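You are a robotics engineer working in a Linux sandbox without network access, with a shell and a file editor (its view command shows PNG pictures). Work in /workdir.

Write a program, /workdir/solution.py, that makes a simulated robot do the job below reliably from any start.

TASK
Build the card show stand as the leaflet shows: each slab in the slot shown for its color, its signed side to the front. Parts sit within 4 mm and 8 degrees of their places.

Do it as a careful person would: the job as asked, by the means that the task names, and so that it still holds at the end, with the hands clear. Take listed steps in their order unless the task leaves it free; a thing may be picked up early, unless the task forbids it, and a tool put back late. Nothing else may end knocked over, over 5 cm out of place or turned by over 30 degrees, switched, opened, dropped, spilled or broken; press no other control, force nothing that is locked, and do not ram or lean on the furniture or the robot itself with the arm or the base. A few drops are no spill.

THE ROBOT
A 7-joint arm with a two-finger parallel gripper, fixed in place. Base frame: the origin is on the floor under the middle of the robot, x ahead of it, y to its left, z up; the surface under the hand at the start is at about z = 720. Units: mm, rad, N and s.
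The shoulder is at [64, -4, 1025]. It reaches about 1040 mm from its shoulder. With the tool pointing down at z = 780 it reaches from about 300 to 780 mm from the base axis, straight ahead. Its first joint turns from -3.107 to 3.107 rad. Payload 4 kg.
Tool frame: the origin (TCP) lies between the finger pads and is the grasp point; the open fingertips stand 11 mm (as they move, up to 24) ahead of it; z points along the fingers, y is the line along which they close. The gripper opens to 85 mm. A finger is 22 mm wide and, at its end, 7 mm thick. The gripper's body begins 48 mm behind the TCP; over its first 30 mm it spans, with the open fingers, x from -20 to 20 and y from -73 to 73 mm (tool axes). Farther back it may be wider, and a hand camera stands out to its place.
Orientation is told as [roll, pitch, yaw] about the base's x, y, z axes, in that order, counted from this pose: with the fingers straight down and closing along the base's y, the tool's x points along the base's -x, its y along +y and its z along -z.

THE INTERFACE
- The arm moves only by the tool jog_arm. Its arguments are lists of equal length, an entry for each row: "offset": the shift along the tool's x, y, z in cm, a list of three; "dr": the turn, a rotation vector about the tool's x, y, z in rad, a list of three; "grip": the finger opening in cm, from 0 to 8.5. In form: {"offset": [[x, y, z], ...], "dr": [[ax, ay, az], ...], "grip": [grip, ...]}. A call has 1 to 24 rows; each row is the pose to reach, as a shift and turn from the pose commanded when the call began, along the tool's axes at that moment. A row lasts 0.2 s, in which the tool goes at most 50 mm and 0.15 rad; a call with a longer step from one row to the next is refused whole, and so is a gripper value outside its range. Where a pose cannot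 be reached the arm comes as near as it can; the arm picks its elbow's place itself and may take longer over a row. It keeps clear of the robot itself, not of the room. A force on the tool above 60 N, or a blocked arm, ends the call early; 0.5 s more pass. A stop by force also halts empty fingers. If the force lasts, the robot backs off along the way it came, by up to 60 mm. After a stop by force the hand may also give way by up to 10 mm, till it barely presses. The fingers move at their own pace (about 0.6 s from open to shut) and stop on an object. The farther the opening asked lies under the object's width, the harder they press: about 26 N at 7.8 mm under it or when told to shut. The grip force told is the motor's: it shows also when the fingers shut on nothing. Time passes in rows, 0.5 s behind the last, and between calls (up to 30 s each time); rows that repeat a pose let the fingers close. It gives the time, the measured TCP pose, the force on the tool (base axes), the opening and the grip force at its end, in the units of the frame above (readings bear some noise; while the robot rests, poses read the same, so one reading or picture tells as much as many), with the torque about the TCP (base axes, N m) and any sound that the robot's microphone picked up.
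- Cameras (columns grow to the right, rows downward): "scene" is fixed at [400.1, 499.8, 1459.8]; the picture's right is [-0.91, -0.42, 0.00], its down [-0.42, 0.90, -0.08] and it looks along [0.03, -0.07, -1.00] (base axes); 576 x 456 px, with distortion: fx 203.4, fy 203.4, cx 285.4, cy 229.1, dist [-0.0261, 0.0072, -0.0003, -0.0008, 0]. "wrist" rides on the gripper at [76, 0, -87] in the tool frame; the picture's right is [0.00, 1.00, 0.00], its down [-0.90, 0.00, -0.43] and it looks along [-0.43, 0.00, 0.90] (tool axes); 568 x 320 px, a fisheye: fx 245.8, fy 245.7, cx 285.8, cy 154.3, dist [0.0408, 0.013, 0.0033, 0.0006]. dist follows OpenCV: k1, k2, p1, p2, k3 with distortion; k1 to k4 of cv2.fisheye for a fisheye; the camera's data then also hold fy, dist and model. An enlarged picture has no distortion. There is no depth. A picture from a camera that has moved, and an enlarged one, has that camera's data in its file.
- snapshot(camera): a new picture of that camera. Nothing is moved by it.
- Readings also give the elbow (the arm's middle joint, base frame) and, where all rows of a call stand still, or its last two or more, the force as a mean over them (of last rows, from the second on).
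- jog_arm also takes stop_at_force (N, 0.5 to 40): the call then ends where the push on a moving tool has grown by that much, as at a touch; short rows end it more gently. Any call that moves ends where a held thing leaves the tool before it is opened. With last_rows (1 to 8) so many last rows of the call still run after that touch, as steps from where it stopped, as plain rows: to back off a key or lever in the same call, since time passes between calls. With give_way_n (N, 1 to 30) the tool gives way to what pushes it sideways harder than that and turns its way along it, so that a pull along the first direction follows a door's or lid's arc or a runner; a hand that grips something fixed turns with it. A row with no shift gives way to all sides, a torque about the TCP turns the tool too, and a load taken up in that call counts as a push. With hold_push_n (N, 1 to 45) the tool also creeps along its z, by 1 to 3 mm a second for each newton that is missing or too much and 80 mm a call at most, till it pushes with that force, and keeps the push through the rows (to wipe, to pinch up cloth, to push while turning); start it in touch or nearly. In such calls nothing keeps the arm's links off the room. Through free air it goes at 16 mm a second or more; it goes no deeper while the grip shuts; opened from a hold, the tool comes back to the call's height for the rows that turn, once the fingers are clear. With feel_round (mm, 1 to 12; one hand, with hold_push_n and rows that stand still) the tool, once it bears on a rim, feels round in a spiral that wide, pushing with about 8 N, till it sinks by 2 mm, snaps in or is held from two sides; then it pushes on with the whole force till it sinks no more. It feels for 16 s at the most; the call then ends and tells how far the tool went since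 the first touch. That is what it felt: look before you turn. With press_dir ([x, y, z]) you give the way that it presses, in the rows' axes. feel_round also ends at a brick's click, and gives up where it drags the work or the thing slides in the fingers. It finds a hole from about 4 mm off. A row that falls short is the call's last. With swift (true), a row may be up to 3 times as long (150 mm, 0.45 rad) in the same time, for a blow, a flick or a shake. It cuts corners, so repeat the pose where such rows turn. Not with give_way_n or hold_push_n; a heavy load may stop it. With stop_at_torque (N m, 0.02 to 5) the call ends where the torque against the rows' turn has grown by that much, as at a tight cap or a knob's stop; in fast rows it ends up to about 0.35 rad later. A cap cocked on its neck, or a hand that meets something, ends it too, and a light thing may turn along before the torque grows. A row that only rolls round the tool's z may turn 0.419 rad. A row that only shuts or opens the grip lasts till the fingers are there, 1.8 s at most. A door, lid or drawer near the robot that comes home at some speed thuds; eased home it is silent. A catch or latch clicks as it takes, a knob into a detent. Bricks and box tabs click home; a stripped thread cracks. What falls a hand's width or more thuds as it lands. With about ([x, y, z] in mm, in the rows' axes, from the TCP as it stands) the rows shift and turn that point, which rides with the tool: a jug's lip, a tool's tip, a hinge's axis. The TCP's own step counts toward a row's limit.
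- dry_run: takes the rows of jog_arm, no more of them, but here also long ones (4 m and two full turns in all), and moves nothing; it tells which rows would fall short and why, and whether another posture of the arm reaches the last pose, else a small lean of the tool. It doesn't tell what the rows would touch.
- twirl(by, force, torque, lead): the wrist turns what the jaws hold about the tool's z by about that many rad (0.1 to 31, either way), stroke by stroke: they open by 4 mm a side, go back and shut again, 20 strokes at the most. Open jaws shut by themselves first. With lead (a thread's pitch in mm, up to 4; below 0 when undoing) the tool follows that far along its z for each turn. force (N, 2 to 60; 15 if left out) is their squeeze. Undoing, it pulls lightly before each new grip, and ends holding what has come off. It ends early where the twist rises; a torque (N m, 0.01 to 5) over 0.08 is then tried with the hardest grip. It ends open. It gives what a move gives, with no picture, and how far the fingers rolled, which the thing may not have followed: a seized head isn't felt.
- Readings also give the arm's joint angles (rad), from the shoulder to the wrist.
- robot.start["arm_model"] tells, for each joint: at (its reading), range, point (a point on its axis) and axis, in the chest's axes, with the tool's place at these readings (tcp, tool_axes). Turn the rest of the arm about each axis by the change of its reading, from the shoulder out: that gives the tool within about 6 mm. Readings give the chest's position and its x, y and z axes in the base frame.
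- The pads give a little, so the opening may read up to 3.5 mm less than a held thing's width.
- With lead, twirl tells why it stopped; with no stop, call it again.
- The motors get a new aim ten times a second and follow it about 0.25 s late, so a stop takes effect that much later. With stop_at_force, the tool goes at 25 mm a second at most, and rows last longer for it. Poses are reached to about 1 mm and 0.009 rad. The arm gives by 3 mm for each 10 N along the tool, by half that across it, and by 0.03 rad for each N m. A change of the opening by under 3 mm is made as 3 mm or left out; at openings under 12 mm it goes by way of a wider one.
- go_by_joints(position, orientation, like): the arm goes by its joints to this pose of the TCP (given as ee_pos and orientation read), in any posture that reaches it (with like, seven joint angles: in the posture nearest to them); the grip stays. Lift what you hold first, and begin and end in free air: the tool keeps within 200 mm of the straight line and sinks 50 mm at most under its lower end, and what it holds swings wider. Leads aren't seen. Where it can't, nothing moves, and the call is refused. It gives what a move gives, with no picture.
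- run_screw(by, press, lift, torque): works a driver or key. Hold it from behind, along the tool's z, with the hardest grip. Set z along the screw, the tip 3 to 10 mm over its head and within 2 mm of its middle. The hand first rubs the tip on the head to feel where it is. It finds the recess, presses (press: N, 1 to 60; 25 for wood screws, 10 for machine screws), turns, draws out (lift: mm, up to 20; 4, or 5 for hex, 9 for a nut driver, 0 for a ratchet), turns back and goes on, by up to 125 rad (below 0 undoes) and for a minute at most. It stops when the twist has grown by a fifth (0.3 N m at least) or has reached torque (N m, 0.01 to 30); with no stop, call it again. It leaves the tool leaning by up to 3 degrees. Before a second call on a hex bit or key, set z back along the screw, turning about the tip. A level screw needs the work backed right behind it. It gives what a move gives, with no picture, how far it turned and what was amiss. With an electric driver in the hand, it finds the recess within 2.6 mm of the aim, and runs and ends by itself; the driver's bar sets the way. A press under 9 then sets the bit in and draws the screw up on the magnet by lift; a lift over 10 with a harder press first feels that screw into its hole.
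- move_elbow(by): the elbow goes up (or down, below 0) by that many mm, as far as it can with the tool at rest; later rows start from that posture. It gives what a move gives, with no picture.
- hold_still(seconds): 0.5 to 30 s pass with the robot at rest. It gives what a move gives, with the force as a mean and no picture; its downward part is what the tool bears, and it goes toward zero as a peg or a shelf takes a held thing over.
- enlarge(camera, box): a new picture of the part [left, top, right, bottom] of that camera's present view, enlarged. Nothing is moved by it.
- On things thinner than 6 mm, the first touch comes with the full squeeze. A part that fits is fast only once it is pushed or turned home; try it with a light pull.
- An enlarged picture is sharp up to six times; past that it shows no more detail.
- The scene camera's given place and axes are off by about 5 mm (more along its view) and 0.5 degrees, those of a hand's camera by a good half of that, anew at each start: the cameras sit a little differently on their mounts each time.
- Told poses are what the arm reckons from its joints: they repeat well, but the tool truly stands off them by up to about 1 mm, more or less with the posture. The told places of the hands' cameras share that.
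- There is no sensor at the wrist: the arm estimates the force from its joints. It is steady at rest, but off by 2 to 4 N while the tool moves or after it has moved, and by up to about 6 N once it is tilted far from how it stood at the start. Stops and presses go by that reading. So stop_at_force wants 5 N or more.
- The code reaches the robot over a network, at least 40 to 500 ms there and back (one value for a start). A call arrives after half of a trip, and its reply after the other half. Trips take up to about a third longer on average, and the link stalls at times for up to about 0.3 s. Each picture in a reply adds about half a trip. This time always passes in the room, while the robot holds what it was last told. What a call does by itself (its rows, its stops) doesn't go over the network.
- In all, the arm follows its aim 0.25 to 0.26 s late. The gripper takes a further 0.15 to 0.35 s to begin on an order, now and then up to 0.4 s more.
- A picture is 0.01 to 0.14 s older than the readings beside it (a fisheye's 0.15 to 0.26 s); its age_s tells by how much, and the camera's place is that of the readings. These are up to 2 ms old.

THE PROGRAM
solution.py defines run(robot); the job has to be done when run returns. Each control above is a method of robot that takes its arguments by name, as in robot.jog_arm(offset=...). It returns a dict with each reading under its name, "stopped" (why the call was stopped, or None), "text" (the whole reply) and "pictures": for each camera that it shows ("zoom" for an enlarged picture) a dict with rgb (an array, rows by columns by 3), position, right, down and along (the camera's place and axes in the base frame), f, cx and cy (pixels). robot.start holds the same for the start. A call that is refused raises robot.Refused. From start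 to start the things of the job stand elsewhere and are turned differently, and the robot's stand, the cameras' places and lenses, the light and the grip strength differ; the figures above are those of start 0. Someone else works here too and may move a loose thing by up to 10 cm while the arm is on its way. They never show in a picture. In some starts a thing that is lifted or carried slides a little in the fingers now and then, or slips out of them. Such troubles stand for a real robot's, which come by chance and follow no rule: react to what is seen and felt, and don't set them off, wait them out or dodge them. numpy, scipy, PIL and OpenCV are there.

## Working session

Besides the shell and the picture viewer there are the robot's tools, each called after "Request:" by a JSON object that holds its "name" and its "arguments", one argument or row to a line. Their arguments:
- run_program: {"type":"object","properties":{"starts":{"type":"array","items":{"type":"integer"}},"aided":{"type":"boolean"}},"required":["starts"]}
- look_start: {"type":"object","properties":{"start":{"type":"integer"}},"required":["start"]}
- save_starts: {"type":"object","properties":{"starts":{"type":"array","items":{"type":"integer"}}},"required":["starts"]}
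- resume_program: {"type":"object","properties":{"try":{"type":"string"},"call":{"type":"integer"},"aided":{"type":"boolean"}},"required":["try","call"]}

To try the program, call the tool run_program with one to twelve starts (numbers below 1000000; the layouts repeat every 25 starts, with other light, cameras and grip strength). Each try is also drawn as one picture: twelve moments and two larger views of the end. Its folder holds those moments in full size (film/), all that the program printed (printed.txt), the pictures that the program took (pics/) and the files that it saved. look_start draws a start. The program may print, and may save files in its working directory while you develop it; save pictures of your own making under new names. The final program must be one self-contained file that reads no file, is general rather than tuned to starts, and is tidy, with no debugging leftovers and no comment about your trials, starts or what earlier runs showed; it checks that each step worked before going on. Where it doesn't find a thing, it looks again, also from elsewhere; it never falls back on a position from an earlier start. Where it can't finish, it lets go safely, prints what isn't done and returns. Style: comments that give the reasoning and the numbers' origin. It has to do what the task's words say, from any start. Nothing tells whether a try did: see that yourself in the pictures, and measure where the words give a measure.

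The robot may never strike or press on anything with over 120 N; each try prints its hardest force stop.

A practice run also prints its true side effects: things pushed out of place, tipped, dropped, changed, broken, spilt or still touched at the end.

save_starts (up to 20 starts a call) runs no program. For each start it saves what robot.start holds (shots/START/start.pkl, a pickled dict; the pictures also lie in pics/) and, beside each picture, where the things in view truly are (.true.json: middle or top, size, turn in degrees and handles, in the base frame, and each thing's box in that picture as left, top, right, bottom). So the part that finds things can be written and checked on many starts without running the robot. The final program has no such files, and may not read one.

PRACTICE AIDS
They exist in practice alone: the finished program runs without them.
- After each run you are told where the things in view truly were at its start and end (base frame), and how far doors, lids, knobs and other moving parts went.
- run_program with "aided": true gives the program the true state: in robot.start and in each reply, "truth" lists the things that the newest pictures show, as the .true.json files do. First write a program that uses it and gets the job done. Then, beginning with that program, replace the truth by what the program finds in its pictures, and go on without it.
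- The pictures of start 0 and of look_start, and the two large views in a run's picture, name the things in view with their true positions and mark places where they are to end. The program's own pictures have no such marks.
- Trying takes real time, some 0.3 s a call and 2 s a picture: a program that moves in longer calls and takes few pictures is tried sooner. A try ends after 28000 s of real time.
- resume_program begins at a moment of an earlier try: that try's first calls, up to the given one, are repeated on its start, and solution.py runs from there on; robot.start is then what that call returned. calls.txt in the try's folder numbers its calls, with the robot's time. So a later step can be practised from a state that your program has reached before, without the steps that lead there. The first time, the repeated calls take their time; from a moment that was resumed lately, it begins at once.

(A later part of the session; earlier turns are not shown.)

```bash
cd /workdir; cat src/e_plan.py
```

```text
# ----------------------------------------------------------------------------
# Choosing grasps and ways to put a part in. A grasp is the tool's pose in the
# part's axes. Each choice has a cost, and the least wins.
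# ----------------------------------------------------------------------------
LOOK_RISE = 65.0          # from this far above a grasp the fingers are clear of the part
LIFT_OUT = 28.0           # the rack's slots, the deepest, hold 22 mm
HOVER = 10.0              # over a joint's mouth for the last look
STRADDLE = 12.0           # the opening that leaves a slab free but within 1.2 degrees
LEAST_GAP = 3.0           # the hand's model is good to about 2 mm
PAD_HALF, PAD_LONG = 11.0, 37.5


def fingertip(width):
    return Z * linkage(width)[0]


def width_of(shape, grasp):
    """How wide a part is between the fingers."""
    return 2 * shape.half[np.abs(grasp[:3, 1]).argmax()]


def by_faces(shape, grasp):
    return shape.kind == "slab" and bool(width_of(shape, grasp) < STRADDLE)


def strain(*tools):
    """A cost for coming near the arm's limits; infinite beyond them, or with the hand near level."""
    if not all(tool[2, 2] < -0.4 and reachable(tool) for tool in tools):
        return np.inf
    far, bend, roll, _ = np.abs([posture(tool) for tool in tools]).T
    # A nearly straight wrist has to swing far for a small turn of the hand.
    over = [(far - 700) / 80, (330 - far) / 100, 2 * (bend - 1.8), 0.5 - bend, 2 * (roll - 2.7)]
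    return np.maximum(over, 0).max(1).sum()


def tightest(way, moving, room, enough=8.0, too_little=-np.inf):
    """The least gap along a way between a solid (tool axes) and the room or the table."""
    least = enough
    for pose in samples(way, 12.0, 0.1):
        solid = moving.at(pose)
        least = min(least, solid.gap(room, max(least, 1)), solid.dots()[:, 2].min() - TABLE)
        if least < too_little:
            break
    return least


def squeeze(room, *sweeps):
    """A cost for passing closer than 8 mm on these (way, solid); infinite under LEAST_GAP."""
    least = 8.0
    for way, moving in sweeps:
        least = tightest(way, moving, room, least, LEAST_GAP)
        if least < LEAST_GAP:
            return np.inf
    return 0.08 * (8 - least)


def cheapest(options):
    """Of (rough cost, function that gives a further cost and a result), the best cost and result.

    The further cost takes long to work out, so it is asked for only where it can matter.
    """
    best = (np.inf, None)
    for rough, work_out in sorted(options, key=lambda option: option[0]):
        if rough >= best[0]:
            break
        cost, result = work_out()
        if rough + cost < best[0]:
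            best = (rough + cost, result)
    return best


def standing_grasps(shape):
    """Grasps from above on an upright part. Tilts are for reach and to pass other parts."""
    # How far the fingertips reach down over the part. Deep holds are the safest,
    # shallow ones lift the knuckles over its neighbours.
    overlaps = {"post": {36: 0, 29: 0.1}, "slab": {36: 0, CAP: 0.04, 20: 0.12, 14: 0.35},
                "rail": {18: 0, 15: 0.12, 12: 0.3, 9: 0.5}}[shape.kind]
    top, pads = shape.core[2] + shape.half[2], fingertip(2 * shape.half[1]) - 12 * Z
    yaws = np.arange(0, 4, 1 if shape.kind == "post" else 2) * np.pi / 2
    for (overlap, cost), yaw, tilt in itertools.product(overlaps.items(), yaws, np.arange(-7, 8) / 10):
        # With the camera tilted too steeply over the part, its foot is out of sight.
        yield (cost + abs(tilt) + 1.5 * max(0, tilt - 0.25),
               tool_at(Z * (top - overlap + 12), yaw, tilt) @ frame(-pads))


def fallen_grasps(shape, pose):
    """Grasps all over a part that lies or leans in any way.

    The hand tilts by up to 1 rad, as it has to share the turn that stands the part up.
    """
    slab = shape.kind == "slab"
    middle, half = (shape.middle, shape.high - shape.middle) if slab else (shape.core, shape.half)
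    down = -pose[2, :3]
    pad = np.array(list(itertools.product(np.arange(0.5 - PAD_HALF, PAD_HALF), [0],
                                          np.arange(0.5 - PAD_LONG, 0))))     # square millimetres
    for across, closing in enumerate(np.eye(3)):
        if 2 * half[across] > FULL_OPEN or abs(down[across]) > 0.75:
            continue
        inward = unit(down - closing * down[across])
        sites = itertools.product(*([0] if k == across or h < 16 else
                                    np.linspace(12 - h, h - 12, 3 + 2 * int(h // 45))
                                    for k, h in enumerate(half)))
        for site, side, tilt in itertools.product(sites, (closing, -closing), np.arange(-5, 6) / 5):
            # The pads' lowest corner stays off what the part lies on; by little for a flat slab.
            below = ((half - np.sign(inward) * site) / (np.abs(inward) + 1e-6)).min()
            for sink in {min(below - (0.7 if below < 5 else 2.5), most) for most in (20, 10, 2)}:
                tips = frame(middle + site + inward * (sink - PAD_HALF * abs(np.sin(tilt))))
                tips[:3, :3] = np.c_[np.cross(side, inward), side, inward]
                tips = tips @ frame(turn=Y * tilt)
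                touching = put(tips, pad) - middle
                touching = touching[np.all(np.abs(touching) < half, axis=1)]
                if len(touching) >= 25:
                    # A small patch far from the part's middle lets it swivel.
                    lever = norm(touching.mean(0)) * (3 if shape.kind == "rail" else 1)
                    yield (0.5 * abs(tilt) + (6 + 0.04 * lever) / np.sqrt(len(touching)),
                           tips @ frame(-fingertip(2 * half[across])))


class Placing:
    """A way to put a held part in a seat: turned by `spin` and leaning to the front by `roll`.

    The rows of the stand are 58 mm apart and the hand's knuckles stand out by 62 mm,
    so a part in front of a higher one has to go in leaning.
    """

    def __init__(self, shape, seat, spin, roll, grasp):
        self.shape, self.seat, self.spin, self.roll = shape, seat, spin, roll
        # A leaning part goes in only as far as the play of its joint allows (0.8 mm in a
        # rail's holes, 1.5 mm in a slot). It slides down the rest when it is let go.
        play = 1.1 if shape.kind == "slab" else 0.8
        self.depth = min(seat.depth, CHAMFER + play / (abs(roll) + 1e-9))
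        self.guided, self.last_roll = by_faces(shape, grasp), 0.0
        self.opening = (STRADDLE if self.guided else
                        min(width_of(shape, grasp) + (4 if roll else 14), FULL_OPEN))

    def pose(self, depth):
        """The part's pose when it is this deep in its joint (below 0: over it)."""
        target = self.seat.pose()
        pose = shifted(target, Z * (self.seat.depth - depth))
        about = put(pose, self.shape.tip + Z * max(depth, 0) / 2)
        return turned(pose, target[:3, 0] * self.roll, about) @ self.spin

    def parting(self, grasp):
        """The tool's pose from which it goes straight up after letting go.

        A slab left leaning by over 2.5 degrees would fall against the side of its slot. So
        the parted fingers slide up to its last 7 mm and guide its top over the slot.
        """
        if not self.guided:
            return self.pose(self.depth) @ grasp
        target = self.seat.pose()
        tool, top = target @ self.spin @ grasp, put(target, Z * (SLAB_HIGH - 7))
        tool = shifted(tool, Z * (top - put(tool, fingertip(STRADDLE)))[2])
        # It rests on the finger toward which it leans, 2.75 mm off their middle.
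        tool = shifted(tool, target[:3, 1] * np.clip(45 * self.roll, -1.8, 1.8))
        return turned(tool, target[:3, 0] * self.last_roll, top)


def placings(part, seats, grasp, room):
    """The options for putting a part that is held like this in a seat, for `cheapest`."""
    shape, tip = part.shape, put(inv(grasp), part.shape.tip)

    def work_out(placing, inside, hover):
        opened = hand(placing.opening)
        loaded = hand(width_of(shape, grasp)) + shape.solid.at(inv(grasp))
        # On a plain top the fingertips come nearer to it than to anything else.
        inside = shifted(inside, Z * LEAST_GAP * (not placing.depth))
        cost = squeeze(room, (line(inside, hover), opened))
        if cost == np.inf:
            return cost, None
        best = (np.inf, 0.0)
        for placing.last_roll in (0, 0.09, -0.09, 0.17) if placing.guided else [0]:
            parting = placing.parting(grasp) if placing.guided else inside
            more = abs(placing.last_roll) + strain(parting)
            if more < best[0]:
                more += squeeze(room, (line(inside, parting), opened),
                                (column(parting, fingertip(placing.opening), 110), opened))
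                best = min(best, (more, placing.last_roll))
        placing.last_roll = best[1]
        # A neighbour right under the camera hides the slot.
        hidden = room.hides(put(hover, CAMERA_AT), put(hover, tip[None]) + Z * 5)[0]
        return max(cost, best[0], squeeze(room, (column(hover, tip, 160), loaded))) + 0.4 * hidden, placing

    for seat in seats:
        rolls = [0]
        if seat is part.seat:
            # Only a hold by its faces leaves room for a slab's neighbour and can guide it.
            rolls = {"post": [0], "rail": [0, 0.04, -0.04, 0.14, 0.17, 0.2],
                     "slab": [0, 0.04, -0.04, 0.06, 0.08, -0.08, 0.11] * by_faces(shape, grasp)}[shape.kind]
        for spin in seat.turns:
            for roll in rolls if (seat.pose() @ spin @ grasp)[2, 2] < -0.4 else []:
                placing = Placing(shape, seat, spin, roll, grasp)
                inside, hover = placing.pose(placing.depth) @ grasp, placing.pose(-HOVER) @ grasp
                rough = seat.cost + 3 * abs(roll) + strain(inside, hover)
                if rough < np.inf:
                    yield rough, functools.partial(work_out, placing, inside, hover)


def plain_seats(shape, lyings, tops, room):
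    """Free places on these tops where a part can lie so that it is easy to take again."""
    seats = []
    for lying, yaw in itertools.product(lyings, np.arange(12) * np.pi / 6):
        options = []
        for top, x, y in itertools.product(tops, (-70, 0, 70), (-50, 0, 50)):
            place = frame((x, y, 0), Z * yaw) @ lying @ frame(-shape.middle)
            dots = put(place, shape.solid.dots())
            if np.any(np.abs([x, y]) + 0.35 * np.ptp(dots[:, :2], axis=0) > top.shape.half[:2]):
                continue
            seat = Seat(top, shifted(place, -Z * dots[:, 2].min()), symmetries(shape))
            pose = seat.pose()
            # A post or slab that lies is next taken at a slant from its top end, a rail from above.
            if shape.kind == "rail":
                tool = min((tool_at(put(pose, shape.middle) + Z * 25, heading(pose[:3, 1]) + a)
                            for a in (-np.pi / 2, np.pi / 2)), key=strain)
            else:
                at = put(pose, Z * (shape.high[2] - 30)) + Z * 20
                tool = tool_at(at, heading(pose[:3, 2]), 0.8) @ frame(-Z * 12)
            seat.cost = strain(tool) + norm([x, y]) / 300

            def work_out(seat=seat, pose=pose, tool=tool):
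                free = shape.solid.at(shifted(pose, Z * 12)).gap(room) > 11
                return squeeze(room, (column(tool, Z * 12, 100), hand(FULL_OPEN))) if free else np.inf, seat
            options.append((seat.cost, work_out))
        seats.append(cheapest(options)[1])
    return [seat for seat in seats if seat]


def sideways(pose):
    """Level directions: those along a part's own axes, and twelve more."""
    own = [sign * unit(axis * (X + Y)) for axis in pose[:3, :3].T if abs(axis[2]) < 0.7 for sign in (1, -1)]
    return own + [spin[:3, 0] for spin in spins(12)]


def way_out(part, room):
    """The shifts that free a part, and the least gap as it rises from there.

    A part in a hole comes out along its own axis; one under a rail has to come out sideways.
    The shifts are None for a part that is hemmed in.
    """
    pose, solid = part.pose, part.shape.solid
    lifts = [[way * LIFT_OUT] for way in [pose[:3, 2]] * upright(pose) + [Z]]
    slides = [[Z * rise, (side + Z * slope) * far] for far, rise, slope, side
              in itertools.product((20, 45, 80, 120), (4, 0.5), (1, 0), sideways(pose))]
    touching = min(tightest(line(pose, pose), solid, room), 0) - 1.5
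    for shifts in lifts + slides:
        stops = [shifted(pose, by) for by in np.cumsum([0 * Z] + shifts, axis=0)]
        if all(tightest(line(a, b), solid, room, 1) > touching for a, b in zip(stops, stops[1:])):
            gap = tightest(line(stops[-1], shifted(stops[-1], Z * 280)), solid, room)
            if gap > -1.5:
                return shifts, gap
    return None, 0.0


Grip = collections.namedtuple("Grip", "grasp opening approach shifts")


def plan_grip(part, seat_lists, room, failed):
    """The grip that serves best both where the part is and where it goes; None if none does.

    seat_lists yields lists of seats, the most useful first. Tool poses near those in
    `failed` cost more, so that a new attempt differs from the last.
    """
    shape, pose = part.shape, part.pose
    shifts, gap = way_out(part, room)
    grasps = list(standing_grasps(shape)) if upright(pose) else []

    def pick_up(grasp):
        tool, width, tip = pose @ grasp, width_of(shape, grasp), put(inv(grasp), shape.tip)
        # The fingertips come nearer to what the part lies on than to anything else.
        raised, freed = shifted(tool, Z * LEAST_GAP), shifted(tool, sum(shifts))
        for (more, play), (extra, approach) in itertools.product(
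                ((0, 20), (0.3, 8)), ((0, Z * LOOK_RISE), (0.3, -tool[:3, 2] * 90))):
            opening = min(width + play, FULL_OPEN)
            opened, inward = hand(opening), straight(raised, fingertip(opening), approach)
            cost = squeeze(room, (inward, opened), (column(inward(1), fingertip(opening), 65), opened))
            if cost < np.inf and tightest(inward, opened, part.solid(), 1) > 0.5:
                rising = column(freed, tip, 130)
                cost += squeeze(room, (line(raised, freed), hand(width)), (rising, hand(width)))
                if tightest(rising, shape.solid.at(inv(grasp)), room) < min(gap - 1, LEAST_GAP):
                    break
                return cost + more + extra, Grip(grasp, opening, approach, shifts)
        return np.inf, None

    def work_out(grasp, options):
        key = grasp.tobytes()
        if key not in picks:
            picks[key] = pick_up(grasp)
        cost, grip = picks[key]
        if cost < np.inf:
            cost += cheapest(options)[0] - min(option[0] for option in options)
        return cost, grip

    def choices(grasps, seats):
        for cost, grasp in grasps:
            tool = pose @ grasp
            cost += strain(tool, shifted(tool, sum(shifts)))
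            options = list(placings(part, seats, grasp, room)) if cost < np.inf else []
            if options:
                cost += 0.7 * sum(stride(tool, other, 15, 0.3) < 1 for other in failed)
                yield cost + min(option[0] for option in options), functools.partial(work_out, grasp, options)

    picks = {}
    for seats in seat_lists if shifts else []:
        for some in (grasps, fallen_grasps(shape, pose)):
            grip = cheapest(choices(some, seats))[1]
            if grip:
                return grip
    return None


def plan_push(part, room, failed):
    """How the shut fingers can push a part that can't be gripped nearer and into the open.

    Returns the tool's poses behind the part and at the end of the push, or None.
    """
    shape, pose, solid, shut = part.shape, part.pose, part.solid(), hand(0)
    middle, half = put(pose, shape.middle), shape.high - shape.middle
    aims = put(pose, shape.middle + 0.6 * np.vstack([0 * half, np.diag(half)[half > 16], -np.diag(half)[half > 16]]))
    # Between the things that stand on the table there is surely table.
    table = cv2.convexHull(np.vstack([room.dots(), solid.dots()])[:, :2].astype(np.float32))

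    def work_out(first, last):
        # The fingertips come nearer to what the part lies on than to anything else.
        start, end = shifted(first, Z * LEAST_GAP), shifted(last, Z * LEAST_GAP)
        down = column(start, fingertip(0), 150)
        cost = squeeze(room, (line(end, start), shut), (down, shut))
        return cost if cost == np.inf or tightest(down, shut, solid, 2) > 1 else np.inf, (first, last)

    def touches(shift):
        behind, along = middle - shift * 1000, unit(shift)
        for spot in behind + (aims - behind) * solid.depth(behind, aims)[:, None]:
            # A push beside the part's middle turns it more than it shifts it.
            cost = norm(np.cross(spot - middle, along)) / 60
            spot = np.r_[spot[:2], max(spot[2] - 8, solid.dots()[:, 2].min() + 1.5)] - along * 18
            for yaw, tilt in itertools.product(heading(along) + np.arange(8) * np.pi / 4, np.arange(-3, 4) / 3):
                first = tool_at(spot, yaw, tilt) @ frame(X * PAD_HALF * np.sign(tilt) - fingertip(0))
                last = shifted(first, shift + along * 8)
                again = sum(stride(first, other, 15, 0.6) < 1 for other in failed)
                yield (cost + again + 0.5 * abs(tilt) + strain(first, last),
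                       functools.partial(work_out, first, last))

    options = []
    for side, far in itertools.product(sideways(pose), (40, 90)):
        shift = side * far
        if cv2.pointPolygonTest(table, tuple((middle + shift)[:2]), True) > 20:
            jam = -min(tightest(line(shifted(pose, Z * 3), shifted(pose, shift + Z * 3)), shape.solid, room), 0)
            above = solid.dots()[::10] + shift + Z * np.array([45, 90, 135])[:, None, None]
            cramped = 45 - min(room.distance(above.reshape(-1, 3)).min(), 45)
            remote = max(norm((middle + shift)[:2]) - 650, 0)
            options.append((jam / 3 + cramped / 20 + remote / 40 + far / 300,
                            lambda shift=shift: cheapest(touches(shift))))
    return cheapest(options)[1]
```

```bash
cd /workdir; sed -n 1,380p src/f_build.py
```

```text
# ----------------------------------------------------------------------------
# Keeping track of where everything is
# ----------------------------------------------------------------------------
WIDE = (126, 0, 445, 319)         # the largest square of the hand camera's picture


def camera_at(eye, yaw, tilt):
    """The tool's pose that brings the camera there."""
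    tool = tool_at((0, 0, 0), yaw, tilt)
    return shifted(tool, eye - put(tool, CAMERA_AT))


def facing(point, distance, yaw, tilt):
    """The tool's pose that has a point in the middle of the picture's free upper part."""
    sight = tool_at((0, 0, 0), yaw, tilt)[:3, :3] @ unit(np.array([-0.17, 0, 1]))
    return camera_at(point - sight * distance, yaw, tilt)


def best_fit(*fits):
    return max(fits, key=lambda f: f[1])


def leanings(shape, pose):
    """Where a part that stands in a slot may be: a slab may lean by 0.1 rad either way."""
    if shape.kind != "slab" or not upright(pose):
        return [pose]
    return [frame(pose[:3, 3], Z * heading(pose[:3, 0])) @ frame(turn=X * a)
            for a in np.linspace(-0.1, 0.1, 9)]


class Bench:
    """The arm and the things round it, with all the looking that they take."""

    def __init__(self, robot):
        self.arm = Arm(robot)
        self.base, self.parts = kit()
        self.rack, self.foam = Part("rack", rack_shape()), Part("foam", foam_shape())
        self.held, self.grasp = None, None
        self.last_hold = None     # the tool's pose when the grasp was last measured
        self.calibrated = False

    def known(self, *leaving_out):
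        """All things whose place is known, but for the one in the hand."""
        return [part for part in [self.base, self.rack, self.foam] + self.parts
                if part.pose is not None and part is not self.held and part not in leaving_out]

    def room(self, *leaving_out):
        return sum((part.solid() for part in self.known(*leaving_out)), Solid())

    def load(self):
        """The held part in the tool's axes."""
        return self.held.shape.solid.at(inv(self.grasp)) if self.held else Solid()

    def tip(self):
        """The point that leads the way, in the tool's axes."""
        return put(inv(self.grasp), self.held.shape.tip) if self.held else fingertip(self.arm.opening)

    def hiding(self, view, *leaving_out):
        return self.room(*leaving_out) + self.load().at(view.tool)

    def stand(self):
        """The wooden parts that are built so far, and their shape as a whole."""
        members = [p for p in [self.base] + self.parts if p.built and p.shape.kind != "slab"]
        return members, assembly([(p.shape, inv(self.base.pose) @ p.pose) for p in members])

    def move_stand(self, pose):
        move = pose @ inv(self.base.pose)
        for part in [self.base] + [p for p in self.parts if p.built]:
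            part.pose = move @ part.pose

    def cross_to(self, goal):
        """Goes up and across to over a pose. Returns the way down to it."""
        arm, tip = self.arm, self.tip()
        moving = hand(arm.width if self.held else arm.opening) + self.load()
        ways = route(arm.aim, goal, moving, tip, self.room(), arm.joints)
        if not arm.can_go(*ways):
            arm.untwist(tip)
            ways = route(arm.aim, goal, moving, tip, self.room(), arm.joints)
            if not arm.can_go(*ways):
                raise Trouble("a pose is out of reach")
        arm.go(*ways[:2])
        arm.raise_elbow()
        return ways[2]

    def travel(self, goal):
        self.arm.go(self.cross_to(within_reach(goal, self.tip(), 1)))

    # --- looking round -------------------------------------------------------
    def sweep(self, bearings, side):
        """Pictures of the table within reach, from above everything on it (leaflet: 985)."""
        if abs(bearings[-1] - np.degrees(heading(self.arm.pose[:3, 3]))) < np.ptp(bearings) / 2:
            bearings = bearings[::-1]
        views = []
        for bearing in np.radians(bearings):
            eye = np.array([620 * np.cos(bearing), 620 * np.sin(bearing), 1185])
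            self.travel(camera_at(eye, bearing + np.pi + side * np.pi / 2, 0.2))
            views.append(self.arm.look(box=WIDE))
        if self.arm.gain is None:
            self.arm.gain = np.median([view.balance() for view in views], axis=0)
        for view in views:
            view.gain = self.arm.gain
        return views

    def viewpoints(self, points, count, room, normal=None):
        """Tool poses that see these points from different sides, each as freely as can be.

        With a normal, the points are on a plate, either face of which is to be seen.
        """
        middle, options = points.mean(0), []
        for yaw, tilt, far in itertools.product(np.arange(16) * np.pi / 8,
                                                (-0.5, -0.15, 0.17, 0.5, 0.85, 1.1), (300, 400)):
            tool = facing(middle, far, yaw, tilt)
            sight = unit(middle - put(tool, CAMERA_AT))
            squareness = 1 if normal is None else abs(sight @ normal)
            if squareness > 0.4 and strain(tool) < np.inf and hand(FULL_OPEN).at(tool).gap(room) >= 30:
                hidden = room.hides(put(tool, CAMERA_AT), points).mean()
                options.append((strain(tool) + 1.5 * hidden + far / 500 - min(squareness, 0.65), sight, tool))
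        chosen = []
        while options and len(chosen) < count:
            chosen.append(min(options, key=lambda o: o[0] - min(
                [0.7] + [norm(o[1] - other[1]) for other in chosen])))
            options = [o for o in options if norm(o[1] - chosen[-1][1]) > 0.25]
        return [tool for _, _, tool in chosen]

    def look_from(self, tool, points):
        self.arm.opening = FULL_OPEN
        self.travel(tool)
        return self.arm.look((points[:, None] + 30 * np.array([X, Y, -X, -Y])).reshape(-1, 3))

    def views_round(self, points, count, room):
        tools = sorted(self.viewpoints(points, count, room), key=lambda tool: posture(tool)[2])
        return [self.look_from(tool, points) for tool in tools]

    def find_stand(self, views):
        """Finds the base, with what is built on it. Returns whether it was found."""
        if self.base.pose is None:
            found = find(views, self.base.shape, Solid())
            self.base.pose = found[0] if found else None
            return bool(found)
        members, stand = self.stand()
        others = self.room(*members)
        pose = fit(views, stand, self.base.pose, resting(3, 0.02, 0.2), others, reach=4)[0]
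        good, total = borne_out(views, stand, pose, others)
        found = [pose] if good > 0.6 * total else find(views, stand, Solid(), 1, pose[:3, 3])
        if found:
            self.move_stand(found[0])
        return bool(found)

    def calibrate(self):
        """Finds how the hand camera really sits, from the base's edges seen from six sides.

        Its told pose is out by some 3 mm and 0.3 degrees on each axis, far more than the joints' play.
        """
        base, views, poses = self.base, [], []
        first = np.sign(posture(self.arm.pose)[2])
        for turn, tilt in ((2.2, 0.2), (1.1, 0.2), (0, -0.25), (0, 0.55), (-1.1, 0.0), (-2.2, 0.2)):
            middle = base.pose[:3, 3]
            self.travel(facing(middle, 340, heading(middle) + np.pi + first * turn, tilt))
            view = self.arm.look(base.solid().dots())
            pose = climb(view, base.shape, base.pose, [22, 22, 8, 0, 0, 0.06])[0]
            pose, mark = fit([view], base.shape, pose, [4, 4, 4, 0.01, 0.01, 0.02])
            if mark < 0.7:
                raise Trouble("the base is not where it was")
            views.append(view)
            poses.append(pose)
        seen = [Sighting(view, base.shape, pose, Solid(), 1.0) for view, pose in zip(views, poses)]

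        def misses(values):
            mount, pose = frame(values[:3], values[3:6]), base.pose @ frame(values[6:9], values[9:12])
            return np.concatenate([s.misses(pose, shifted(s.view.pose @ mount, slack))
                                   for s, slack in zip(seen, values[12:].reshape(-1, 3))])

        # Unknowns: the mount, the base's pose, and the arm's own error at each view.
        prior = np.r_[[4] * 3, [0.01] * 3, 6, 6, 1.5, 0.002, 0.002, 0.03, [0.25] * 3 * len(views)]
        values = np.zeros(len(prior))
        for tolerance in (30, 3, 0.7):
            values = solve(misses, seen, prior, values, tolerance)
        if np.abs(values[12:]).max() > 1.5 or np.median(np.abs(misses(values))) > 0.3:
            raise Trouble("the views of the base do not agree")
        self.arm.mount = self.arm.mount @ frame(values[:3], values[3:6])
        base.pose = base.pose @ frame(values[6:9], values[9:12])
        self.calibrated = True

    def forget(self, part):
        part.pose, part.built = None, False

    def check_parts(self, views):
        """Forgets the places of those things that the pictures do not show there."""
        for part in self.known(self.base)[::-1]:
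            if not any(other.built and part in other.needs for other in self.parts):
                # A knock may leave the posts leaning in their holes, with all that they bear.
                sways = (0, 0.03, -0.03, 0.06, -0.06) if part.built else [0]
                if not any(self.still_there(part, views, sway) for sway in sways):
                    self.forget(part)

    def still_there(self, part, views, sway):
        shape, others = part.shape, self.room(part)
        pose = turned(part.pose, self.base.pose[:3, 0] * sway, [*part.pose[:2, 3], BASE_TOP])
        prior = resting(0.5 if part.built else 1.5, 0.01, 0.2)
        pose = best_fit(*(fit(views, shape, guess, prior, others)
                          for guess in (leanings(shape, pose) if part.built else [pose])))[0]
        good, total = borne_out(views, shape, pose, others, False)
        if shape.kind == "slab" and total > 25 and good > 0.45 * total and not sway:
            part.pose = pose
        return total <= 25 or good > 0.45 * total

    def find_standing(self, views):
        """Looks for missing parts that stand as in the kit, and for the blocks that bear them."""
        lost = [part for part in self.parts if part.pose is None]
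        for shape in dict.fromkeys(part.shape for part in lost):
            alike = [part for part in lost if part.shape is shape]
            # The nearer one first: it would be in the way of the other.
            found = find(views, shape, self.room(), len(alike))
            for part, pose in zip(alike, sorted(found, key=lambda pose: norm(pose[:2, 3]))):
                part.pose, part.side_known = pose, shape.kind != "slab"
        for tray in (self.rack, self.foam):
            places = [part.pose[:3, 3] for part in self.parts if part.pose is not None and not part.built
                      and (part.shape.kind == "slab") == (tray is self.rack)]
            if tray.pose is None:
                found = find(views, tray.shape, self.room(), 1, np.median(places, 0) if places else None)
                tray.pose = found[0] if found else None

    def find_fallen(self, part, views, around):
        """Looks for a part that may lie in any way: first in these views, then from close by."""
        shape, room, wrong = part.shape, self.room(), Solid()
        alike = sum((p.solid() for p in self.known() if p.shape.colour == shape.colour), Solid())
        holes = sum((Solid(p.shape.holes).at(p.pose) for p in self.known()), Solid())
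        for _ in range(2):
            pose, mark = hunt(views, shape, room + wrong, alike, holes, around, 450)
            if mark < 0.2:
                return
            close = self.views_round(shape.solid.at(pose).dots()[::8], 4, room)
            middle = put(pose, shape.core)
            pose, mark = hunt(close, shape, room, alike, holes, middle, 160, [pose])
            if mark > 0.5:
                part.pose, part.side_known = pose, shape.kind != "slab"
                return self.read_label(part, close)
            wrong += Solid([(frame(middle), (50, 50, 25))])

    def read_label(self, part, views):
        """Names a slab's pose so that its signed side is -y, if the views tell."""
        if part.pose is not None and not part.side_known:
            votes = sum(signed_side(view, part.shape, part.pose, self.room(part)) for view in views)
            part.side_known = votes != 0
            if votes < 0:
                part.pose = part.pose @ frame(turn=Z * np.pi)

    def look_for_label(self, part):
        """Looks at a slab's faces, to learn which is signed; the other slabs are read on the way."""
        def cap(slab):
            return put(slab.pose, slab.shape.core + np.outer([-26, 0, 26], X) - Z * 5)

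        if part.pose is None or part.side_known:
            return
        for tool in self.viewpoints(cap(part), 3, self.room(part), part.pose[:3, 1]):
            unread = [slab for slab in self.known() if not slab.side_known
                      and norm(slab.pose[:3, 3] - part.pose[:3, 3]) < 200]
            view = self.look_from(tool, np.vstack([cap(slab) for slab in unread]))
            for slab in unread:
                self.read_label(slab, [view])
            if part.side_known:
                return

    def note_built(self, part):
        """Counts a part as built if it sits in its joint, the right way round."""
        if part.pose is not None and part.side_known and all(p.built for p in part.needs):
            for turn in part.seat.turns:
                off = part.offset(part.pose @ turn)
                if norm(off[:3, 3]) < 3 and norm(turn_of(off)) < 0.14:
                    part.pose, part.built = part.pose @ turn, True

    def survey(self, around):
        """Finds the stand and all parts; where one is missing, looks again from elsewhere.

        around: where a missing part is most likely to be.
        """
        views, stand_found = [], False
        self.arm.opening = FULL_OPEN
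        for bearings, side in ((np.arange(0, 76, 15), 1), (np.arange(-22, 100, 15), -1)):
            views += self.sweep(bearings, side)
            if not stand_found:
                stand_found = self.find_stand(views)
                if not stand_found:
                    continue
                if not self.calibrated:
                    self.calibrate()
                for view in views:
                    view.pose = view.tool @ self.arm.mount
                self.check_parts(views)
            self.find_standing(views)
            for part in self.parts:
                if part.pose is None and (around is not None or side < 0):
                    self.find_fallen(part, views, self.base.pose[:3, 3] if around is None else around)
            if all(part.pose is not None for part in self.parts):
                break
        if not stand_found:
            raise Trouble("the base is not to be seen")
        for part in self.parts:
            self.look_for_label(part)
            self.note_built(part)

    # --- looking closely -----------------------------------------------------
    def see_loose(self, part):
        """Measures a part that is about to be picked up. Returns whether it had shifted."""
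        shape, before = part.shape, part.pose
        view, others, prior = self.arm.look(part.solid().dots()), self.room(part), resting(2.5, 0.05, 0.3)
        pose, mark = fit([view], shape, before, prior, others, reach=3.0)
        if mark < 0.92:
            near = [climb(view, shape, before, resting(12, 0.2, 0), others)[0]]
            pose, mark = best_fit((pose, mark), *(fit([view], shape, guess, prior, others)
                                                  for guess in near + leanings(shape, before)))
        if mark < 0.6:
            self.forget(part)
            raise Trouble(f"the {part.name} is not where it was")
        part.pose = pose
        return stride(before, pose, 5.0, 0.07) > 1

    def see_stand(self, view):
        """Measures the stand anew: the arm's reckoning changes a little with its posture."""
        members, stand = self.stand()
        others, pose = self.hiding(view, *members), self.base.pose
        if len(visible(view, stand, pose, others)[0]) < 20:
            return
        pose, mark = fit([view], stand, pose, resting(1.5, 0.008, 0.4), others)
        if mark < 0.7:
            near = climb(view, stand, self.base.pose, resting(15, 0.1, 0), others)[0]
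            pose, mark = best_fit((pose, mark), fit([view], stand, near, resting(2, 0.02), others))
        if mark < 0.55:
            raise Trouble("the stand is not where it was")
        self.move_stand(pose)

    def see_held(self, view):
        """Measures how the part sits in the fingers. Returns whether it has slid.

        Seen end-on, its pitch is hard to tell. But its weight can only draw it downward
        between the pads, so the ways that were down since the last look are searched first.
        """
        shape, others, pose = self.held.shape, self.room(), view.tool @ inv(self.grasp)
        pivot = self.grasp @ frame(fingertip(self.arm.width) - Z * 8)
        now, then = (unit(-tool[2, :3] * (X + Z)) for tool in (view.tool, self.last_hold))
        downs = unit(np.linspace(now, then, 1 + round(norm(now - then) / 0.15)))
        self.last_hold, tries = view.tool, []
        for slide, down in [(0, now), *itertools.product(np.arange(1.5, 30, 1.5), downs)]:
            prior = [*np.hypot([0.12, 0.3, 0.12], down * (1.5 if slide else 0.3)), 0.001, 0.001, 0.002]
            found, mark = fit([view], shape, shifted(pose, view.tool[:3, :3] @ down * slide),
                              prior, others, pivot, 1.2)
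            tries.append((found, mark - 0.04 * (slide > 0) - 0.002 * slide - 0.06 * norm(down - now)))
            if slide == 0 and mark > 0.88:
                break
        found, mark = best_fit(*tries)
        if mark < 0.7:
            # It may have swivelled, or be held by so little that it leans between the pads.
            loose = [2, 0.3, 2, 0.01, 0.03, 0.002]
            near = [climb(view, shape, start, spread, others, pivot)[0] for start, spread in (
                (pose, [30, 0, 30, 0, 0.3, 0]), (found, [3, 0, 5, 0.06, 0.08, 0]), (pose, [2, 0, 2, 0, 0.8, 0]))]
            free, better = best_fit(*(fit([view], shape, guess, loose, others, pivot) for guess in near))
            if better > mark + 0.1:
                found, mark = free, better - 0.1
        if mark < 0.55:
            raise Trouble(f"the {self.held.name} is not in the hand as it was")
        self.grasp = inv(found) @ view.tool
        return stride(pose, found, 2.0, 0.02) > 1

    def see_joint(self, seat, *more_points):
        """One picture of the held part and its seat, so that the camera's errors cancel.

        Returns whether either had shifted.
        """
        before, carrier = seat.pose(), seat.carrier
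        around = put(before, self.held.shape.tip + Z * seat.depth) + 55 * np.array([X, Y, -X, -Y])
        view = self.arm.look(np.vstack([put(self.arm.pose, self.load().dots()), around, *more_points]))
        slid = self.see_held(view)
        if carrier.built:
            self.see_stand(view)
        if carrier is not self.base and seat.depth:
            prior = resting(0.4, 0.003, 0.3) if carrier.built else resting(1.5, 0.01, 0.3)
            carrier.pose = fit([view], carrier.shape, carrier.pose, prior, self.hiding(view, carrier),
                               reach=1.5 if carrier.built else 2.5)[0]
```

```bash
cd /workdir; sed -n 381,760p src/f_build.py
```

```text
        return slid or stride(before, seat.pose(), 3.0, 0.02) > 1

    def see_built(self, part, views):
        """Measures a part in the stand. Returns its pose, and the mark that the views give it."""
        shape, target, others = part.shape, part.seat.pose(), self.room(part)
        pivot, lean = frame(shape.tip), 0.02 if shape.kind == "post" else 0.1
        pose, mark = best_fit(*(fit(views, shape, guess, [0.7, 0.5, 0.5, 0.015, 0.005, 0.01], others, pivot, 2.0)
                                for guess in leanings(shape, target)))
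        if mark < 0.75:
            # It may have stuck on its way down.
            near = [climb(view, shape, shifted(target, Z * 8), [2, 2, 12, 1.5 * lean, 0.06, 0.02],
                          others, pivot)[0] for view in views]
            high, better = best_fit(*(fit(views, shape, guess, [0.7, 0.7, 4, lean, 0.02, 0.01], others, pivot)
                                      for guess in near))
            if better > mark + 0.1:
                return high, better
        return pose, mark


# ----------------------------------------------------------------------------
# The job
# ----------------------------------------------------------------------------
# Where a blocked part is tried next, along and across its joint, in mm.
PECKS = ((0, 0), (0, 0), (0.9, 0), (-0.9, 0), (0, 0.9), (0, -0.9), (1.8, 0), (-1.8, 0))
ATTEMPTS = 8              # grips on one part; turning a fallen one round takes up to three
TROUBLES, SEARCHES = 25, 2    # fresh starts in all, and for parts that were not found


class Builder(Bench):
    def __init__(self, robot):
        super().__init__(robot)
        self.failed = []          # tool poses at which a grip did not work out
        self.setbacks = 0         # with the present grip

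    def in_the_way(self, part, seat):
        """The loose parts that take up a seat's room."""
        solid = part.shape.solid.at(seat.pose())
        return [other for other in self.parts if other in self.known(part) and not other.built
                and solid.gap(other.solid(), LEAST_GAP) < LEAST_GAP]

    def seat_lists(self, part, to_stand=True):
        """Where a part can go, best first: in the stand, or where it can be taken anew."""
        shape = part.shape

        def free(seats):
            return [seat for seat in seats if not self.in_the_way(part, seat)]

        def plain(*turns):
            tops = [top for top in (self.foam, self.base) if top.pose is not None]
            return plain_seats(shape, [frame(turn=t * np.pi / 2) for t in turns], tops, self.room(part))

        if to_stand and part.side_known and all(p.built for p in part.needs):
            yield free([part.seat])
        if shape.kind == "slab" and self.rack.pose is not None:
            yield free([Seat(self.rack, frame((x, y, -RACK_DEEP)), spins(2), RACK_DEEP) for x, y in RACK_SLOTS])
        yield plain(*{"slab": [X, -X], "post": [X], "rail": [0 * X]}[shape.kind])
        if shape.kind == "rail":
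            yield plain(Y, -Y)        # stood on its end, it can be laid down on any side

    def pick(self, part):
        """Grips a part and lifts it clear. Where it has been moved meanwhile, the grip is planned anew."""
        arm = self.arm
        part.attempts += 1
        for _ in range(4):
            grip = plan_grip(part, self.seat_lists(part), self.room(part), self.failed)
            if grip is None:
                self.push(part)
                raise Trouble(f"the {part.name} could not be gripped where it was")
            self.failed.append(part.pose @ grip.grasp)
            arm.opening = grip.opening
            self.travel(straight(part.pose @ grip.grasp, fingertip(grip.opening), grip.approach)(1))
            outside, gripped = arm.aim, False
            try:
                gripped = not self.see_loose(part) and self.close_on(part, grip)
            finally:
                if not gripped:
                    arm.grip(grip.opening)
                    arm.feel(line(arm.aim, outside), 25)
            self.failed.pop()
            if gripped:
                break
        else:
            raise Trouble(f"the {part.name} keeps shifting")
        # The pads centre the part and square it; the rest of its pose stays as it was seen.
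        slip = inv(grip.grasp) @ inv(part.pose) @ arm.pose
        self.grasp = grip.grasp @ frame(slip[:3, 3] * (X + Z), turn_of(slip) * Y)
        self.held, self.last_hold, self.setbacks, part.built = part, arm.pose, 0, False
        for shift in grip.shifts:
            if not arm.feel(line(arm.aim, shifted(arm.aim, shift)), 18):
                raise Trouble(f"the {part.name} does not come out")

    def close_on(self, part, grip):
        """Feels its way round the part and grips it. False if a last look shows it has shifted."""
        arm, tip = self.arm, fingertip(grip.opening)
        for start, end in ((1, 0.2), (0.2, 0)):
            way = straight(part.pose @ grip.grasp, tip, grip.approach)
            arm.go(line(arm.aim, way(start)))
            arm.settle(tip, put(way(start), tip))
            # A touch in the last 2 mm is with what the part lies on.
            if not arm.feel(stretch(way, start, end), 12) and norm(put(arm.pose, tip) - put(way(0), tip)) > 2:
                raise Trouble(f"the fingers met something on the way to the {part.name}")
            if end and self.see_loose(part):
                return False
        arm.settle(tip, put(way(0), tip))
        arm.grip(0)
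        if not -3.5 < arm.width - width_of(part.shape, grip.grasp) < 1.5:
            raise Trouble(f"the fingers missed the {part.name}")
        return True

    def push(self, part):
        """Pushes a fallen part to where it may be gripped. Gives the part up if that can't be done."""
        arm, in_hole = self.arm, part.shape.kind != "rail" and upright(part.pose)
        plan = None if in_hole else plan_push(part, self.room(part), self.failed)
        if plan is None:
            part.attempts = ATTEMPTS
            return
        first, last = plan
        self.failed.append(first)
        arm.opening, above = 0, shifted(first, Z * 30)
        self.travel(above)
        self.forget(part)
        arm.feel(line(arm.aim, first), 7, step=3.0)
        behind = arm.aim
        arm.feel(line(behind, last @ inv(first) @ behind), 10)
        arm.go(line(arm.aim, shifted(behind, Z * LEAST_GAP)))

    def best_placing(self):
        part = self.held
        for seats in self.seat_lists(part, self.setbacks < 2):
            placing = cheapest(placings(part, seats, self.grasp, self.room()))[1]
            if placing:
                return placing
        self.setbacks += 3
        raise Trouble(f"the {part.name} can't be put in as it is held")

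    def carry(self):
        """Brings the held part over its seat, with a look from above before coming down."""
        arm = self.arm
        for _ in range(5):
            placing = self.best_placing()
            self.cross_to(placing.pose(-40) @ self.grasp)
            if self.see_joint(placing.seat, placing.seat.carrier.solid().dots()):
                continue
            hover, tip = placing.pose(-HOVER) @ self.grasp, self.tip()
            rise = put(arm.aim, tip)[2] - put(hover, tip)[2]
            way = column(hover, tip, rise)
            arm.go(line(arm.aim, way(1)), stretch(way, 1, 25 / rise))
            # Should the part have slid since, it touches early.
            if arm.feel(stretch(way, 25 / rise, 0), 10):
                return placing
            arm.go(column(arm.aim, tip, 25))
        raise Trouble(f"the {self.held.name} keeps shifting")

    def insert(self, placing):
        """Feels the part into its seat; where it bears on the rim, looks and tries again.

        Returns False if the part or the seat has shifted so that the way needs planning anew.
        """
        arm, tip = self.arm, self.held.shape.tip
        for peck in PECKS:
            if self.see_joint(placing.seat):
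                return False
            aside = placing.seat.pose()[:3, :2] @ peck
            over, inside = shifted(placing.pose(-2.5), aside), placing.pose(placing.depth)
            if not arm.feel(line(arm.aim, over @ self.grasp), 12):
                raise Trouble(f"the {self.held.name} touches too early")
            arm.settle(self.tip(), put(over, tip))
            # On a plain top it goes on until it touches.
            way = put(inside, tip) + aside - put(over, tip) - Z * 6 * (not placing.depth)
            start = arm.aim
            arm.feel(line(start, shifted(start, way)), 7, step=2.0)
            self.check_grip()
            if put(arm.pose, self.tip())[2] < put(inside, tip)[2] + max(0.45 * placing.depth, 2):
                return True
            arm.go(line(arm.aim, shifted(start, Z * (HOVER - 2.5))))
        raise Trouble(f"the {self.held.name} does not go in")

    def check_grip(self):
        if self.arm.width < width_of(self.held.shape, self.grasp) - 3.5:
            raise Trouble(f"the {self.held.name} slipped out of the fingers")

    def release(self, placing):
        arm, part = self.arm, self.held
        drift = (arm.pose - placing.pose(placing.depth) @ self.grasp)[:3, 3] * (X + Y)
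        parting = shifted(placing.parting(self.grasp), drift)
        arm.grip(placing.opening)
        self.held, part.pose = None, placing.seat.pose()
        if placing.seat is not part.seat:
            part.pose = part.pose @ placing.spin
        if placing.guided:
            arm.follow(samples(line(arm.aim, parting), 4.0, 0.03)[1:])
        # The fingers have to be clear of the part's top before their opening changes again.
        under = part.solid().dots()[:, 2].max() - hand(placing.opening).at(arm.aim).dots()[:, 2].min()
        arm.go(column(arm.aim, self.tip(), max(LOOK_RISE, under + 15)))

    def check_built(self, part, views):
        part.built = False
        part.pose, mark = self.see_built(part, views)
        self.note_built(part)
        if mark < 0.55 or not part.built:
            self.forget(part)
            raise Trouble(f"the {part.name} is not in its place")

    def deliver(self):
        """Puts the held part in the stand, or else down where it can be taken in a better way."""
        part = self.held
        for _ in range(4):
            placing = self.carry()
            if self.insert(placing):
                break
        else:
            raise Trouble(f"the {part.name} keeps shifting")
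        self.release(placing)
        if placing.seat is part.seat:
            view = self.arm.look(part.solid().dots())
            self.see_stand(view)
            self.check_built(part, [view])

    def set_down(self):
        """Lowers what the fingers hold, however it sits there, on a free top, and lets go."""
        arm, room = self.arm, self.room()
        spots = [put(top.pose, (x, y, 0)) for top in (self.foam, self.base) if top.pose is not None
                 for x in (-60, 0, 60) for y in (-40, 0, 40)]
        tools = [tool_at(spot + Z * 90, yaw) for spot in spots for yaw in np.arange(8) * np.pi / 4]
        moving = hand(FULL_OPEN) + self.load()
        # The most room round the hand and the part's foot, at the least strain.
        tool = min(tools, key=lambda t: strain(t) - min(
            room.distance(t[:3, 3] - Z * np.array([[0], [30]])).min(),
            moving.at(shifted(t, Z * 70)).gap(room, 60)) / 30)
        self.travel(shifted(tool, Z * 110))
        arm.feel(column(arm.aim, fingertip(0), tool[2, 3] - 64 - arm.aim[2, 3]), 7, step=4.0)
        arm.grip(arm.width + 20)

    def straighten(self, part):
        """Stands a leaning slab upright: the parted fingers take its top and guide it over the slot."""
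        arm, room, opened = self.arm, self.room(part), hand(STRADDLE)
        tip, target = fingertip(STRADDLE), part.seat.pose()
        top = Z * (SLAB_HIGH - 7)
        lean = put(part.pose, top) - put(target, top)

        def work_out(first, last):
            return squeeze(room, (line(first, last), opened), (column(first, tip, 110), opened),
                           (column(last, tip, 110), opened)), (first, last)

        options = []
        for yaw, tilt, roll in itertools.product((0, np.pi), np.arange(-3, 4) / 5, (0, 0.09, -0.09, 0.17, 0.25)):
            tool = target @ frame(top, X * roll) @ tool_at((0, 0, 0), yaw, tilt) @ frame(-tip)
            # It rests on the finger toward which it leans, 2.75 mm off their middle.
            first, last = shifted(tool, lean), shifted(tool, -1.8 * unit(lean))
            options.append((abs(tilt) + 2 * abs(roll) + strain(first, last),
                            functools.partial(work_out, first, last)))
        poses = cheapest(options)[1]
        if poses is None:
            self.forget(part)
            raise Trouble(f"the {part.name} leans and can't be reached")
        arm.opening, way = STRADDLE, column(poses[0], tip, 20)
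        self.travel(way(1))
        arm.settle(tip, put(way(1), tip))
        if arm.feel(stretch(way, 1, 0), 8):
            arm.follow(samples(line(arm.aim, poses[1]), 2.0, 0.03)[1:], rest=4)
        arm.go(column(arm.aim, tip, LOOK_RISE))

    def inspect(self):
        """Looks the finished stand over. Returns the slabs that lean by over 1.7 degrees.

        That much puts a slab's top 4 mm and its middle 2 mm off its place.
        """
        slabs = [part for part in self.parts if part.shape.kind == "slab"]
        caps = np.vstack([put(part.seat.pose(), part.shape.core + np.outer([-40, 0, 40], X)) for part in slabs])
        views = self.views_round(caps + Z * 16, 3, self.room())
        for view in views:
            # The stand itself tells where the camera was, so that all views agree.
            before = self.base.pose
            self.see_stand(view)
            view.pose = before @ inv(self.base.pose) @ view.pose
            self.move_stand(before)
        for part in slabs:
            self.check_built(part, views)
        return [part for part in slabs if norm(turn_of(part.offset())[:2]) > 0.03]

    def recover(self):
        """Gets clear after a step that did not work out. Returns where things may have fallen.

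        Returns None where the part is still well held and another try is due.
        """
        arm, part = self.arm, self.held
        around = put(arm.pose, self.tip())
        arm.read(arm.call("hold_still", seconds=1.0))
        if part and arm.width < 2:
            self.held = None
            self.forget(part)
        arm.feel(column(arm.aim, self.tip(), 40), 25, step=10.0)
        if self.held:
            self.setbacks += 1
            if self.setbacks < 4 and arm.width > width_of(part.shape, self.grasp) - 3.5:
                return None
            self.set_down()
            around, self.held = put(arm.pose, self.tip()), None
            self.forget(part)
        arm.go(column(arm.aim, self.tip(), max(1000 - arm.aim[2, 3], 0)))
        return around

    def next_part(self):
        """The leaflet's next part, or what lies in its place; a later one where it can't be had."""
        for part in self.parts:
            if not part.built and part.pose is not None and all(p.built for p in part.needs):
                part = (self.in_the_way(part, part.seat) + [part])[0]
                if part.attempts < ATTEMPTS:
                    return part
        return None

    def work(self):
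        """Builds on until all is done or a step does not work out."""
        while self.held or self.next_part():
            if not self.held:
                part = self.next_part()
                self.look_for_label(part)
                self.pick(part)
            self.deliver()
        if all(part.built for part in self.parts):
            leaning = self.inspect()
            for _ in range(4):
                for part in leaning:
                    self.straighten(part)
                leaning = leaning and self.inspect()
            return leaning
        return [part for part in self.parts if not part.built]

    def build(self):
        """Returns the parts that are not in their places."""
        troubled, searches = False, 0
        for _ in range(TROUBLES):
            try:
                around = self.recover() if troubled else None
                if not self.held:
                    self.survey(around)
                missing = self.work()
                # With the other parts out of the way, one that was hidden may show.
                unseen = [part.name for part in missing if part.pose is None]
                if not unseen or searches == SEARCHES:
                    return missing
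                searches += 1
                raise Trouble(f"the {unseen[0]} was not found")
            except Trouble as trouble:
                print(f"Trying again: {trouble}.")
                troubled = True
        return [part for part in self.parts if not part.built] or self.parts

    def leave(self):
        """Lets go of anything still held and lifts the hand clear."""
        if self.held:
            self.set_down()
            self.held = None
        self.arm.go(column(self.arm.aim, self.tip(), max(HIGH - self.arm.aim[2, 3], 0)))


def run(robot):
    builder = Builder(robot)
    missing = builder.build()
    try:
        builder.leave()
    except Trouble as trouble:
        print(f"The hand may not be clear: {trouble}.")
    if missing:
        print("Not done:", ", ".join(part.name for part in missing))
    else:
        print("The stand is built.")
```

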